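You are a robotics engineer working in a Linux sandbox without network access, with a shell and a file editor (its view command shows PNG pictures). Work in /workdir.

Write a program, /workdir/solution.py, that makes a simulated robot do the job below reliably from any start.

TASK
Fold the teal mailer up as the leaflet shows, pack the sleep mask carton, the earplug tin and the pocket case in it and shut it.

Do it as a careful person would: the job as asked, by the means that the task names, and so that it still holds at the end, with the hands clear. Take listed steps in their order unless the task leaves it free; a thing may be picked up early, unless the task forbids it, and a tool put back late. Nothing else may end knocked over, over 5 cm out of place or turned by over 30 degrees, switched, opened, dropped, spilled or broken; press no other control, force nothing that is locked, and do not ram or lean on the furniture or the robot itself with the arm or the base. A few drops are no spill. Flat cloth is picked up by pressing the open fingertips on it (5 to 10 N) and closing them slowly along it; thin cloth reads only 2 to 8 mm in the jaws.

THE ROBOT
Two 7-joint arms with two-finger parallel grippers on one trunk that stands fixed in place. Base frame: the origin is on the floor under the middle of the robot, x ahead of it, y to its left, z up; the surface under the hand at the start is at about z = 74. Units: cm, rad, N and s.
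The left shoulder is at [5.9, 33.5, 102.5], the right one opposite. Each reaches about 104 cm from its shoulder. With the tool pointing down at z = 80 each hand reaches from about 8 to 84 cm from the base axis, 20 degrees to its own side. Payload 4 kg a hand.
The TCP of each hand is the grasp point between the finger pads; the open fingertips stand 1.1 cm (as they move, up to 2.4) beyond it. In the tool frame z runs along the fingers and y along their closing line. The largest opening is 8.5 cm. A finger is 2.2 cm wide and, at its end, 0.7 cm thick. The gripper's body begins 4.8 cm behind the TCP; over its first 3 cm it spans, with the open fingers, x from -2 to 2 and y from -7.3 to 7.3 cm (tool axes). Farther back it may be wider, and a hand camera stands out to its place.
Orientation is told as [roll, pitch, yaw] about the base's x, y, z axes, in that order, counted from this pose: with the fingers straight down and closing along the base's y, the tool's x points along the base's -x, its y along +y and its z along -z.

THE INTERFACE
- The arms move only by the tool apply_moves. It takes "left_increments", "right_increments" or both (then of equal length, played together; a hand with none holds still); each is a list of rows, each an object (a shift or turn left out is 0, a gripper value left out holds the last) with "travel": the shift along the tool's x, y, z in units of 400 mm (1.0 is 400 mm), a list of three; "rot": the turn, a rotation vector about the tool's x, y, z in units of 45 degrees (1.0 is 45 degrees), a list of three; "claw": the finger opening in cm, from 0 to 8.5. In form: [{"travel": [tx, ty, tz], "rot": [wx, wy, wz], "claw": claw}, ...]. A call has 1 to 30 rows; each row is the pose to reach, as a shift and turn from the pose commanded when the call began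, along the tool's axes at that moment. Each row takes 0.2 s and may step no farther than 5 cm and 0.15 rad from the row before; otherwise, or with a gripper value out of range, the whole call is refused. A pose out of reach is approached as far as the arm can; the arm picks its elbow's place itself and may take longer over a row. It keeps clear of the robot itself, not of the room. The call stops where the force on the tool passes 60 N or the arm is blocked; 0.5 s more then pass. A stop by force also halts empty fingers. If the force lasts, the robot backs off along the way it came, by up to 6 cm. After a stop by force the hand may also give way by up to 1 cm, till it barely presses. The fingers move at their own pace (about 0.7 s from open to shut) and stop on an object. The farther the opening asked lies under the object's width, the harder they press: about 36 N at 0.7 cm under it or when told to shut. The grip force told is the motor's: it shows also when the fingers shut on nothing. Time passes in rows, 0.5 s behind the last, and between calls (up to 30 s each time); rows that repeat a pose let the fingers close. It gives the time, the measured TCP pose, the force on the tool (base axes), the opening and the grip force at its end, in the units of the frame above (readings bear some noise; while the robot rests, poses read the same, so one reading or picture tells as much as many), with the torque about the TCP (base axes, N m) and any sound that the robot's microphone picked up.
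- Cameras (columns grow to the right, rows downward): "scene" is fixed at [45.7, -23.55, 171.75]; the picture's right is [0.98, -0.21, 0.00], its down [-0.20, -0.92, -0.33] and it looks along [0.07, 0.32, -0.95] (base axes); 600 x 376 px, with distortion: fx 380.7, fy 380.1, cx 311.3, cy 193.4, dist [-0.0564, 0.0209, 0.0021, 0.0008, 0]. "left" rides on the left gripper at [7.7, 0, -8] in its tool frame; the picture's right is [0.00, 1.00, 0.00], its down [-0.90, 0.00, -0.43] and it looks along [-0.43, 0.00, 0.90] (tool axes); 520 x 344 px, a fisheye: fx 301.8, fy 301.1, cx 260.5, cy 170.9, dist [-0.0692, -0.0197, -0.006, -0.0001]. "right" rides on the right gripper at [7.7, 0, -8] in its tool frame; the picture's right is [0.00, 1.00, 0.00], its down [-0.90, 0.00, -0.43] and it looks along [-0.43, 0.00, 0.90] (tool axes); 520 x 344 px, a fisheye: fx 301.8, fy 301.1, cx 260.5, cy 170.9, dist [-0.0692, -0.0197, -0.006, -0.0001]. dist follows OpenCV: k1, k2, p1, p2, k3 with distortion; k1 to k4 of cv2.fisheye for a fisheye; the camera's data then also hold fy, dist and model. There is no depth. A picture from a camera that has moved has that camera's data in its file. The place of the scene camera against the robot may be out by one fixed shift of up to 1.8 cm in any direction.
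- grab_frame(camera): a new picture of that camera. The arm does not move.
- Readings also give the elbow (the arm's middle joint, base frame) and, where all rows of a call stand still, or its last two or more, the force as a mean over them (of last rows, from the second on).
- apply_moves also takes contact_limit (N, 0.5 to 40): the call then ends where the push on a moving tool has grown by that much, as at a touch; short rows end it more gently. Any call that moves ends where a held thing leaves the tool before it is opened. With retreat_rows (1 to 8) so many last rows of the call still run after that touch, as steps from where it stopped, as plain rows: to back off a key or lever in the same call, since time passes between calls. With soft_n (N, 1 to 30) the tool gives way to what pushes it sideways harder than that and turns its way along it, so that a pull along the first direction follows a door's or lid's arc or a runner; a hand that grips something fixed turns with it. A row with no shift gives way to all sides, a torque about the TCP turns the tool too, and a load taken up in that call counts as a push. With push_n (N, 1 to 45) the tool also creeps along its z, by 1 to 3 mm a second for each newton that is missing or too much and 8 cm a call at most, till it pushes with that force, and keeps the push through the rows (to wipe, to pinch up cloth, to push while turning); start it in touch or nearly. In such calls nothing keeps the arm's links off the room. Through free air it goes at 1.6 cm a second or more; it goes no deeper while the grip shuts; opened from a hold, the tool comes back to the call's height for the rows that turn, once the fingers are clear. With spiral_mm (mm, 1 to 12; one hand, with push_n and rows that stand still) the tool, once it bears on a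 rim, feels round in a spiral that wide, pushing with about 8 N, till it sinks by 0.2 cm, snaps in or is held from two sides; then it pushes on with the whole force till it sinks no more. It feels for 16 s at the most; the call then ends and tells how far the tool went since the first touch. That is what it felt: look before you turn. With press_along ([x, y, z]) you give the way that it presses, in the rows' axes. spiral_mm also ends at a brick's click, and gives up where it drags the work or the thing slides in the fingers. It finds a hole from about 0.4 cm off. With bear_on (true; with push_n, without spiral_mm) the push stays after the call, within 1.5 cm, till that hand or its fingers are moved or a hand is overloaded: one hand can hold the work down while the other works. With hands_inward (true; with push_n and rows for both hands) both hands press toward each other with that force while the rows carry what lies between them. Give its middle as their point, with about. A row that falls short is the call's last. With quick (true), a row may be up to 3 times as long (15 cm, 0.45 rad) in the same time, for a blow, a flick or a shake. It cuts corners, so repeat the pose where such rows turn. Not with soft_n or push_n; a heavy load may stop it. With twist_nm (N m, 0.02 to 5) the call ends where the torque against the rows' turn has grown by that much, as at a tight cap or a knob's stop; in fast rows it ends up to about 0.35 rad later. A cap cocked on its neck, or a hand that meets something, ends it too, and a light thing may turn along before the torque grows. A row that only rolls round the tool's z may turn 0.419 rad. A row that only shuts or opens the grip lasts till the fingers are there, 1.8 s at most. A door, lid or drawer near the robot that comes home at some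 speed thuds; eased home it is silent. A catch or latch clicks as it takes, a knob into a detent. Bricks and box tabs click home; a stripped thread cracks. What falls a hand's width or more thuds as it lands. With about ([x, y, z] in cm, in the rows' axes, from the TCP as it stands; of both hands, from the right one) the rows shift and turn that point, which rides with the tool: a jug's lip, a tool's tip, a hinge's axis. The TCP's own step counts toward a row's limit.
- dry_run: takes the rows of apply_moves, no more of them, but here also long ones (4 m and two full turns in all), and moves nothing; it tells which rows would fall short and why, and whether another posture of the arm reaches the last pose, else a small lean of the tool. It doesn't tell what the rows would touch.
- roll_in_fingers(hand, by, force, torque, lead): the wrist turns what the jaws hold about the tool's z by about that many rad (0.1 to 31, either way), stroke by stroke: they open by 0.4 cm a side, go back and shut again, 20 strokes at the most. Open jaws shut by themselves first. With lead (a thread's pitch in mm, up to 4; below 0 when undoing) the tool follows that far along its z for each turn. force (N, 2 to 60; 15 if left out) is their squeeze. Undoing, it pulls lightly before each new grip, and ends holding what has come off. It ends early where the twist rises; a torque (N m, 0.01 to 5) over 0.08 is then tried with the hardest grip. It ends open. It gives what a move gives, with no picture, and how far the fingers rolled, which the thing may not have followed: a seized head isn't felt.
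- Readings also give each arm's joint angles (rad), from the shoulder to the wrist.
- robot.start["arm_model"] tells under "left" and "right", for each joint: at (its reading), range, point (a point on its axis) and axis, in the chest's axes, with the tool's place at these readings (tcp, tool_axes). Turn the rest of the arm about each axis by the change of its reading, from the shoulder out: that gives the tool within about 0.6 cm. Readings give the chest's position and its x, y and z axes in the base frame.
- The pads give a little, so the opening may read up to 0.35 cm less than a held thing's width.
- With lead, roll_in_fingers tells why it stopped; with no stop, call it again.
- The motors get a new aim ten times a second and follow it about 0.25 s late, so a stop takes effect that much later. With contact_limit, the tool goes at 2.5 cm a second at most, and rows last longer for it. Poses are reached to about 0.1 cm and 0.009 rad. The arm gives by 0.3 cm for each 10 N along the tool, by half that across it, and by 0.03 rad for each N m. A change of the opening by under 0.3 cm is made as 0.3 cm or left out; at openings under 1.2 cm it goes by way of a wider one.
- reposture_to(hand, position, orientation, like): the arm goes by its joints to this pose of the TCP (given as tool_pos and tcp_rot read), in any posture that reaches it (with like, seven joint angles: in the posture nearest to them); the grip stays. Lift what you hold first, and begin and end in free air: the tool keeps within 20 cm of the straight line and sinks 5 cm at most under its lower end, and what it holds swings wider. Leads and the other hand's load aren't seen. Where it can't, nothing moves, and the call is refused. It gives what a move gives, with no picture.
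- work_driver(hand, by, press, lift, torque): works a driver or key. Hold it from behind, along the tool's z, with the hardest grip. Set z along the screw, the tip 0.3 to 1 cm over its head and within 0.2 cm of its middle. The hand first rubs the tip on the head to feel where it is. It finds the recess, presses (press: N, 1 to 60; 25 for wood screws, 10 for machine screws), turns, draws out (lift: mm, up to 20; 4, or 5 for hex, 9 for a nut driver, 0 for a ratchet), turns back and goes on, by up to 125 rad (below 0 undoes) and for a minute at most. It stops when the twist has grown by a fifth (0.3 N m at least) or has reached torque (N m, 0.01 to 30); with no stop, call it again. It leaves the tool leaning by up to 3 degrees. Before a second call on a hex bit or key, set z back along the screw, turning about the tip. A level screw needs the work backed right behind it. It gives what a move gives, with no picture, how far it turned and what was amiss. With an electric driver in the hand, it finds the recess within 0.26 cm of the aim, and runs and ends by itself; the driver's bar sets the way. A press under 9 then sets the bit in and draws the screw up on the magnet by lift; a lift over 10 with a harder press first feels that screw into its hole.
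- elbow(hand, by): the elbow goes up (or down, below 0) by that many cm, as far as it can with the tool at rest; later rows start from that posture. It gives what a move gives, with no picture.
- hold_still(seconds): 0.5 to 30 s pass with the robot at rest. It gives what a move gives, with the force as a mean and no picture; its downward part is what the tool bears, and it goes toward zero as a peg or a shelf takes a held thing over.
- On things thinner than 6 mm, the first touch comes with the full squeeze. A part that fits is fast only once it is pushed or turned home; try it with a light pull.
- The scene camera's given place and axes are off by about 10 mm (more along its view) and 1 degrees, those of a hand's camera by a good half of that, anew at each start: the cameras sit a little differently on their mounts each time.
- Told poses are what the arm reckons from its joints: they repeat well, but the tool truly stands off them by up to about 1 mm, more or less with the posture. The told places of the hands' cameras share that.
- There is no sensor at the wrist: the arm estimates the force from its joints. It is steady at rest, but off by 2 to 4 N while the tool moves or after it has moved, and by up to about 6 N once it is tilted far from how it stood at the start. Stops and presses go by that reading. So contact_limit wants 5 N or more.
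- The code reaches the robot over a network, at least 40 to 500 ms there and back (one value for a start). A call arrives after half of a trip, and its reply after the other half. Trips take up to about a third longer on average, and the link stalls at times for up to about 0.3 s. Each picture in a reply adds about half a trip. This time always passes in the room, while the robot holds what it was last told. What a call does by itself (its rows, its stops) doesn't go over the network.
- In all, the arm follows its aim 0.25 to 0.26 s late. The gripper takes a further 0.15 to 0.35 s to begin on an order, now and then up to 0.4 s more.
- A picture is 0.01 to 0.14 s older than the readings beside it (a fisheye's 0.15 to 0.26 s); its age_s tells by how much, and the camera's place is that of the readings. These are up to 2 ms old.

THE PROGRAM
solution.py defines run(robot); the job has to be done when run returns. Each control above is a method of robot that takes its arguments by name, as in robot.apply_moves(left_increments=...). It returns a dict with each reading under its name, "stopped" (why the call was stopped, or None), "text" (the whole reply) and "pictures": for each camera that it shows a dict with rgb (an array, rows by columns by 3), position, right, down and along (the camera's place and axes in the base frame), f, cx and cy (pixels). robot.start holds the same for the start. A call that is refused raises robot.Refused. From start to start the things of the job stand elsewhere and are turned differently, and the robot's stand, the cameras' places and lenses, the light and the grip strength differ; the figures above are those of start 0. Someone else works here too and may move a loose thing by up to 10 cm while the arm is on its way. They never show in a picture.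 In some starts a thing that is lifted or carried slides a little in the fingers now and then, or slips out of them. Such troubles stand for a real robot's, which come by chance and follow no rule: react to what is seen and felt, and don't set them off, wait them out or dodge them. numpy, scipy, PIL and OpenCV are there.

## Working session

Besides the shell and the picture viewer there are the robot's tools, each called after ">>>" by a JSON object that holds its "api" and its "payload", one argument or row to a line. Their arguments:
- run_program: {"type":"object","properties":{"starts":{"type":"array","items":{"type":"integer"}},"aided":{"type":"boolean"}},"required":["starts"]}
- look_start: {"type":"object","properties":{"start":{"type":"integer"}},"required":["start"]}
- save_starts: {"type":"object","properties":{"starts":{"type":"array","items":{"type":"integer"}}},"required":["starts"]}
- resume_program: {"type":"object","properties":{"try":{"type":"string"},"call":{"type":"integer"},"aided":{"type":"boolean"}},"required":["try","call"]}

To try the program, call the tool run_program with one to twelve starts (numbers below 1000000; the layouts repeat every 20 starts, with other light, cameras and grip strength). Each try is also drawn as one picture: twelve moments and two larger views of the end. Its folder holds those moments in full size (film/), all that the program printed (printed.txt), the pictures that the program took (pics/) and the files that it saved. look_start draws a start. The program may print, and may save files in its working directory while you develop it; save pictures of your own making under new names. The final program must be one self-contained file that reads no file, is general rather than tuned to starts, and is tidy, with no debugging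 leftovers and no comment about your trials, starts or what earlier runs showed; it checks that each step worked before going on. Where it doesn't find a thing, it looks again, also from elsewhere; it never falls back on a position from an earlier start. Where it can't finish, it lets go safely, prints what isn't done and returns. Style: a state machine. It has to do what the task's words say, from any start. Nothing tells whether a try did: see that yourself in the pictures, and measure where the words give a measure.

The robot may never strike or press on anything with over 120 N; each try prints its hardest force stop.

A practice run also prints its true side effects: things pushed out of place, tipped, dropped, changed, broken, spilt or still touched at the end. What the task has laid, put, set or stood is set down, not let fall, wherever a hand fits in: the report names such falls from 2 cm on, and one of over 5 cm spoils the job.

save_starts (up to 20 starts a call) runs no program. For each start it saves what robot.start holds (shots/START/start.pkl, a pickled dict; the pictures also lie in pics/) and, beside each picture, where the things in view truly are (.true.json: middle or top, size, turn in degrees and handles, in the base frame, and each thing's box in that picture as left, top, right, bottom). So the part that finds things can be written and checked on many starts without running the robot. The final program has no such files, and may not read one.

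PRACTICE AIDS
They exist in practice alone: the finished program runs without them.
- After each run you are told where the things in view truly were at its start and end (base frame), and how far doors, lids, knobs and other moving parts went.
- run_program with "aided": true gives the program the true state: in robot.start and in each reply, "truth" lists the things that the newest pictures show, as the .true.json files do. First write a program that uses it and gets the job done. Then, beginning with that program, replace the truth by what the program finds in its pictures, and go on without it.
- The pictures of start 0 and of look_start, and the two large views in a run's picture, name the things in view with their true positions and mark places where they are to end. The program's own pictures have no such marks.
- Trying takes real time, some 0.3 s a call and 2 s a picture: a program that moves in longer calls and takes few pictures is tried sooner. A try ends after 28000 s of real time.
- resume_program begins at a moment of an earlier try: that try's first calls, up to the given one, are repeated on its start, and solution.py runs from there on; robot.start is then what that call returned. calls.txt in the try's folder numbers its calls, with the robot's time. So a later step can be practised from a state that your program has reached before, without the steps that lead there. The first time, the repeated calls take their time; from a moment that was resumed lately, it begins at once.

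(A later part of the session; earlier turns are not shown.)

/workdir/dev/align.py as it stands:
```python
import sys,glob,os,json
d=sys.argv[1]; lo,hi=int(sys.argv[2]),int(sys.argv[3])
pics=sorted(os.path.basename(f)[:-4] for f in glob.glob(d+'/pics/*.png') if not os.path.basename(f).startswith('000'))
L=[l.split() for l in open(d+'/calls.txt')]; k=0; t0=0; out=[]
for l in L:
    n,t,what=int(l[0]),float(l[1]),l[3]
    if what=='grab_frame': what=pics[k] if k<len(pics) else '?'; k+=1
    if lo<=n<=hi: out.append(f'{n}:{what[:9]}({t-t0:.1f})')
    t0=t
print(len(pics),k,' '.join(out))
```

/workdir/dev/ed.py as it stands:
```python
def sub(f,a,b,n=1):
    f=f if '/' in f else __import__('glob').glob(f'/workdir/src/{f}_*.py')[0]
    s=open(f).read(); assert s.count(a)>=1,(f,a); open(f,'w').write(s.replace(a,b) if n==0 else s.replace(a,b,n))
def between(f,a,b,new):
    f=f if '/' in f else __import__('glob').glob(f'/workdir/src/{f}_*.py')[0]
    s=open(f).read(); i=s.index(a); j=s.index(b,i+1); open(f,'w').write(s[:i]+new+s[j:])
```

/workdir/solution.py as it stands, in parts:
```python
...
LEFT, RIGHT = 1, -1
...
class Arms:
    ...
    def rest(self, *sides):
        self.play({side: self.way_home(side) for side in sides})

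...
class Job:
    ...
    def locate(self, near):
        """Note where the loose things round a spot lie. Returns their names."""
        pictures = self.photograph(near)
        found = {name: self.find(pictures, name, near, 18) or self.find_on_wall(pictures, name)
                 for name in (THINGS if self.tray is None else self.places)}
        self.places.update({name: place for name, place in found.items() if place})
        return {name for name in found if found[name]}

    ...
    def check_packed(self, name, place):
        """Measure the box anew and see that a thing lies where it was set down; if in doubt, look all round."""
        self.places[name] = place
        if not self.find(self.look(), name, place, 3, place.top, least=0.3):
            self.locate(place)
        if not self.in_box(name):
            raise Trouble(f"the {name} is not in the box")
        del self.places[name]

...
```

View /workdir/tmp/m.png

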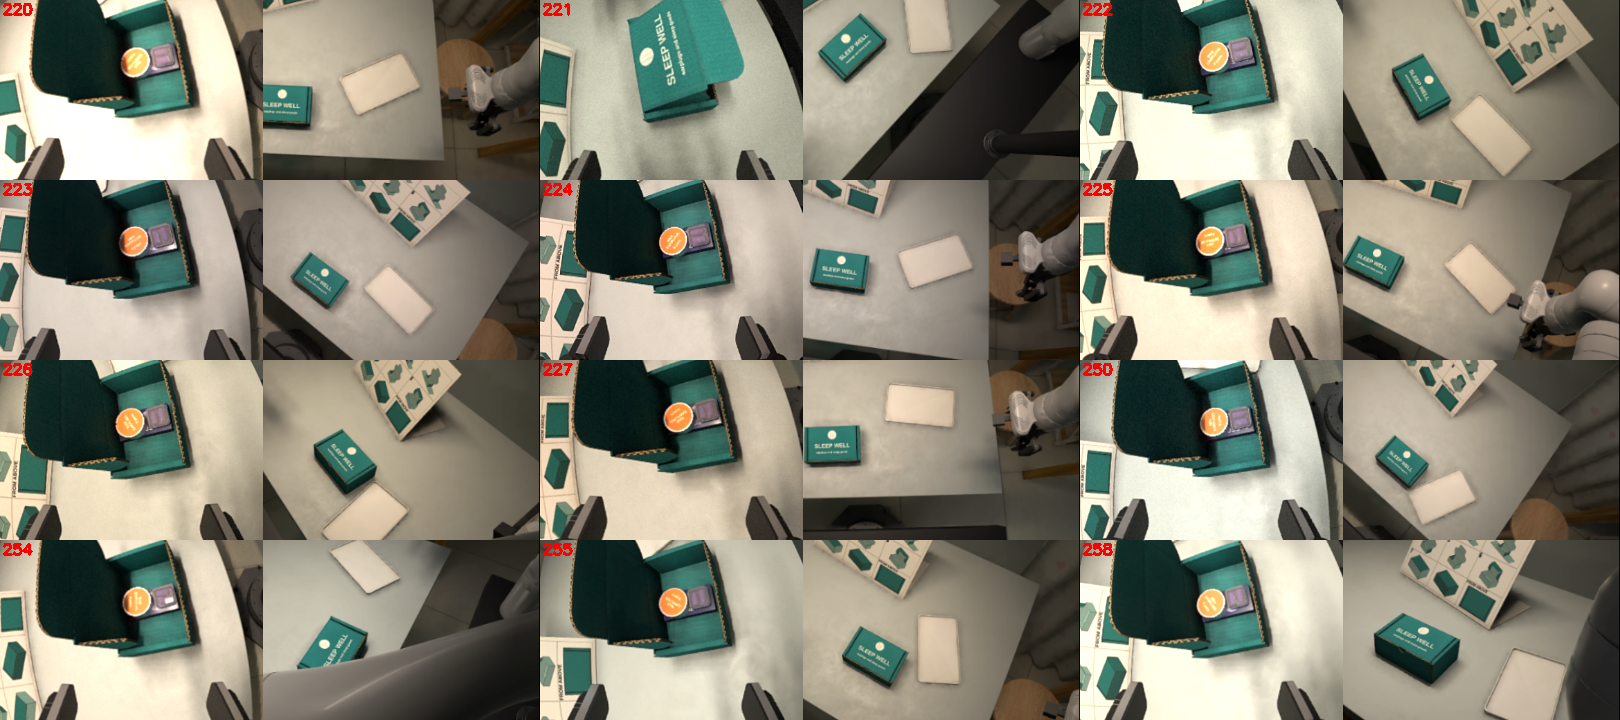

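View /workdir/tmp/m2.png

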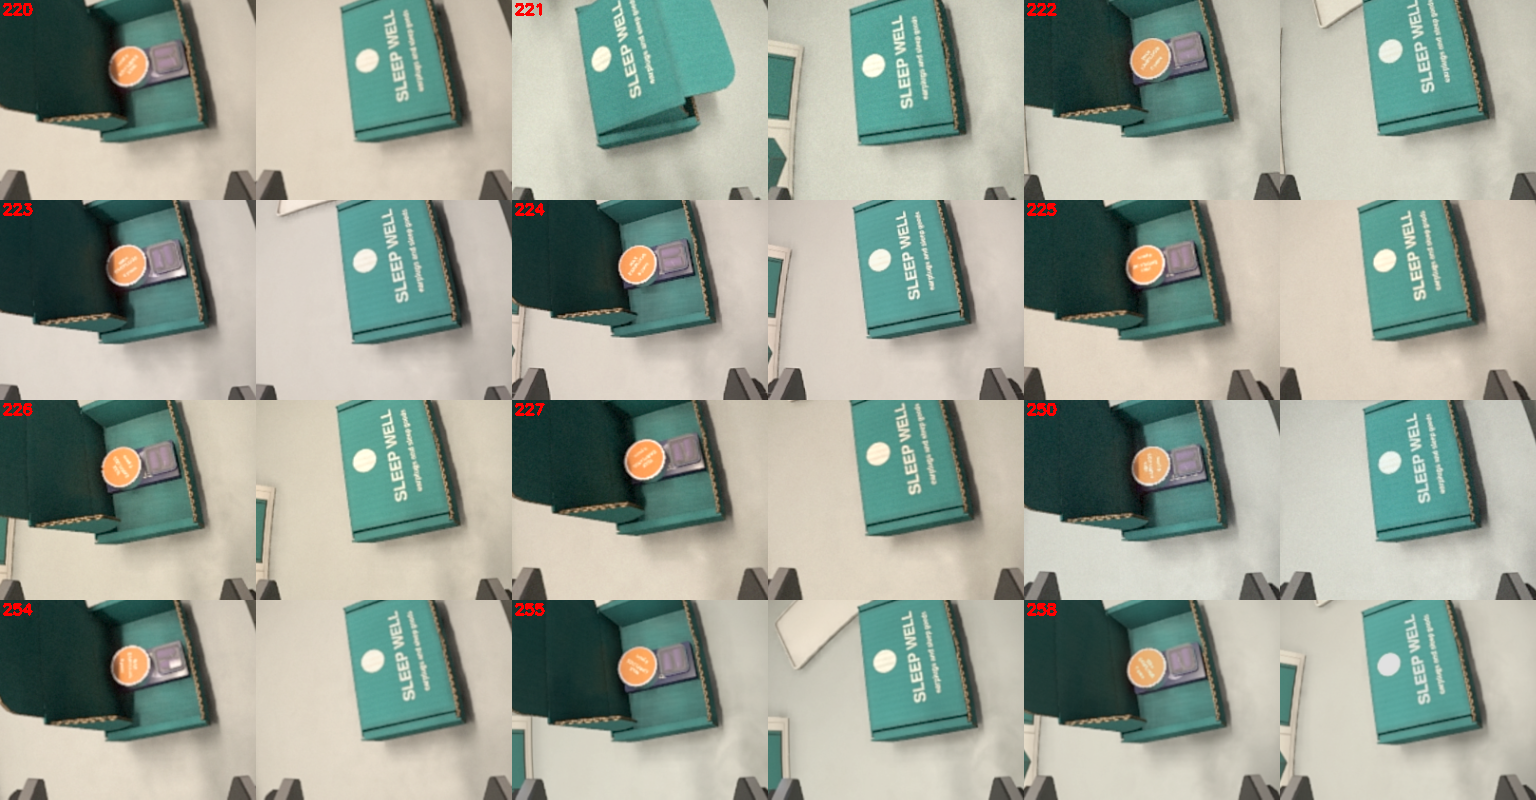

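```bash
cd /workdir; python3 dev/align.py runs/123_start224 345 470; grep -v "apply_moves$\|grab_frame$\|reposture_to$\|hold_still$" runs/123_start224/calls.txt | head; ls runs/123_start224/film; cat runs/123_start224/printed.txt; python3 - <<'E'
import glob,cv2,numpy as np
L=sorted(glob.glob('/workdir/runs/123_start221/pics/*_left.png'))[-7:]
R=sorted(glob.glob('/workdir/runs/123_start224/pics/*_*.png'))
print([r.split('/')[-1][:-4] for r in R[-40:]])
t=[]
for f in L[1:]:
    b=cv2.imread(f); b=np.clip((b/np.percentile(b,90))**0.7*215,0,255).astype('u1'); cv2.putText(b,f[-12:],(2,14),0,0.5,(0,0,255),2); t.append(b)
cv2.imwrite('/workdir/tmp/m.png',np.vstack([np.hstack(t[:3]),np.hstack(t[3:])]))
E
```

```text
100 100 345:apply_mov(2.9) 346:reposture(0.8) 347:reposture(2.2) 348:apply_mov(1.0) 349:apply_mov(0.7) 350:apply_mov(3.0) 351:399_right(0.0) 352:apply_mov(3.0) 353:401_right(0.1) 354:apply_mov(3.2) 355:403_right(0.1) 356:apply_mov(1.5) 357:apply_mov(2.2) 358:406_right(0.0) 359:apply_mov(1.4) 360:apply_mov(1.8) 361:apply_mov(1.3) 362:apply_mov(1.9) 363:apply_mov(3.6) 364:apply_mov(4.1) 365:apply_mov(1.3) 366:apply_mov(2.3) 367:apply_mov(1.4) 368:apply_mov(3.2) 369:417_left(0.0) 370:418_right(0.1) 371:apply_mov(2.9) 372:reposture(0.9) 373:reposture(1.8) 374:apply_mov(0.9) 375:apply_mov(0.8) 376:apply_mov(3.7) 377:426_right(0.1) 378:apply_mov(3.1) 379:428_right(0.1) 380:apply_mov(3.9) 381:430_right(0.1) 382:apply_mov(3.1) 383:apply_mov(1.4) 384:433_right(0.0) 385:apply_mov(1.3) 386:apply_mov(1.5) 387:apply_mov(1.8) 388:apply_mov(1.3) 389:apply_mov(4.3) 390:apply_mov(4.2) 391:apply_mov(1.2) 392:apply_mov(2.6) 393:apply_mov(2.1) 394:apply_mov(3.3) 395:444_left(0.1) 396:445_right(0.1) 397:apply_mov(1.1) 398:apply_mov(4.3) 399:448_right(0.1) 400:apply_mov(3.0) 401:451_right(0.1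) 402:apply_mov(2.5) 403:apply_mov(0.9) 404:apply_mov(2.1) 405:apply_mov(0.7) 406:apply_mov(1.6) 407:apply_mov(3.0) 408:apply_mov(5.9) 409:apply_mov(1.0) 410:reposture(1.1) 411:reposture(0.8) 412:apply_mov(3.3) 413:463_left(0.1) 414:464_right(0.1) 415:apply_mov(1.6) 416:466_left(0.0) 417:467_right(0.1) 418:apply_mov(2.9) 419:apply_mov(1.5) 420:apply_mov(3.8) 421:471_right(0.0) 422:apply_mov(3.8) 423:473_right(0.0) 424:apply_mov(4.0) 425:475_right(0.0) 426:apply_mov(1.0) 427:apply_mov(5.4) 428:479_right(0.1) 429:apply_mov(3.1) 430:481_right(0.1) 431:apply_mov(3.0) 432:483_right(0.0) 433:apply_mov(1.1) 434:apply_mov(5.3) 435:486_right(0.1) 436:apply_mov(3.0) 437:488_right(0.1) 438:apply_mov(3.2) 439:490_right(0.1) 440:apply_mov(1.0) 441:apply_mov(5.3) 442:493_right(0.1) 443:apply_mov(3.2) 444:495_right(0.0) 445:apply_mov(3.2) 446:497_right(0.1) 447:apply_mov(1.0) 448:apply_mov(5.4) 449:500_right(0.1) 450:apply_mov(3.0) 451:502_right(0.0) 452:apply_mov(3.3) 453:504_right(0.0) 454:apply_mov(1.1) 455:apply_mov(5.3) 456:508_right(0.1) 457:apply_mov(3.0) 458:510_right(0.1) 459:apply_mov(3.1) 460:512_right(0.1) 461:apply_mov(2.1) 462:apply_mov(1.3) 463:515_right(0.1) 464:apply_mov(1.8) 465:apply_mov(1.6) 466:apply_mov(2.1) 467:apply_mov(1.3) 468:apply_mov(1.2) 469:apply_mov(4.2) 470:apply_mov(1.2)
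00_0s.png
01_40s.png
02_78s.png
03_104s.png
04_166s.png
05_239s.png
06_350s.png
07_503s.png
08_698s.png
09_821s.png
10_963s.png
11_1126s.png
roll side (right): the side wall is not between the jaws
pack (case): stopped in row 10 (right hand): the arm was blocked (hand on the other arm); the commanded pose is now the measured one
The mailer is folded, packed and shut.
['418_right', '426_right', '428_right', '430_right', '433_right', '444_left', '445_right', '448_right', '451_right', '463_left', '464_right', '466_left', '467_right', '471_right', '473_right', '475_right', '479_right', '481_right', '483_right', '486_right', '488_right', '490_right', '493_right', '495_right', '497_right', '500_right', '502_right', '504_right', '508_right', '510_right', '512_right', '515_right', '526_left', '527_right', '541_left', '542_right', '555_left', '556_right', '584_left', '585_right']
```

View /workdir/tmp/m.png

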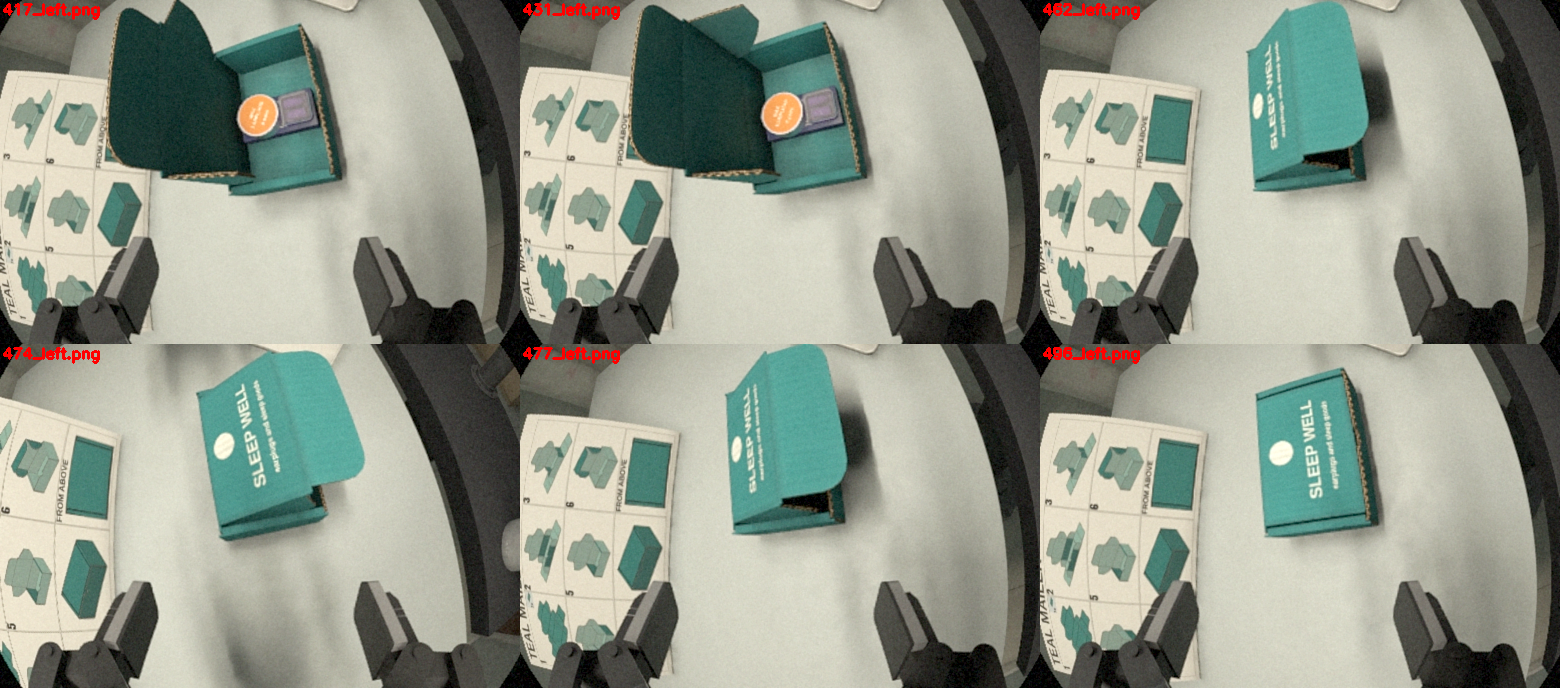

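```bash
cd /workdir; python3 - <<'E'
exec(open('dev/ed.py').read())
sub('f','''place.top, least=0.3):
            self.locate(place)
''','''place.top, least=0.3):
            self.arms.rest(LEFT)
            self.locate(place)
''')
E
dev/final; diff tmp/solution_123.py solution.py; cp solution.py tmp/solution_124.py; grep -n "self.locate(\|self.photograph(\|self.search(" solution.py; grep -n "def find_tray" -A14 solution.py; grep -n "open(\|pickle\|import os\|truth" solution.py
```

```text
1557 lines; long: []
1460a1461
>             self.arms.rest(LEFT)
1003:        pictures = self.photograph(near)
1016:            if name in self.locate(spot):
1132:        self.search("tin")
1133:        self.locate(self.places["tin"])
1136:                self.search(name)
1367:            pictures = self.photograph(place)
1423:        self.search(name)
1462:            self.locate(place)
1130:    def find_tray(self):
1131-        """Find the three things and from them the tray, which the mailer has to keep off."""
1132-        self.search("tin")
1133-        self.locate(self.places["tin"])
1134-        for name in THINGS:
1135-            if name not in self.places:
1136-                self.search(name)
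1137-        self.tray = tray_outline(self.places)
1138-
1139-    def square_up(self):
1140-        """Slide the flat blank, under a fingertip of each hand, until its lid points away from the robot."""
1141-        arms = self.arms
1142-        for _ in range(10):
1143-            self.look(target=(5, 0, 0))
1144-            route = self.route(self.edge + 15.3)
```

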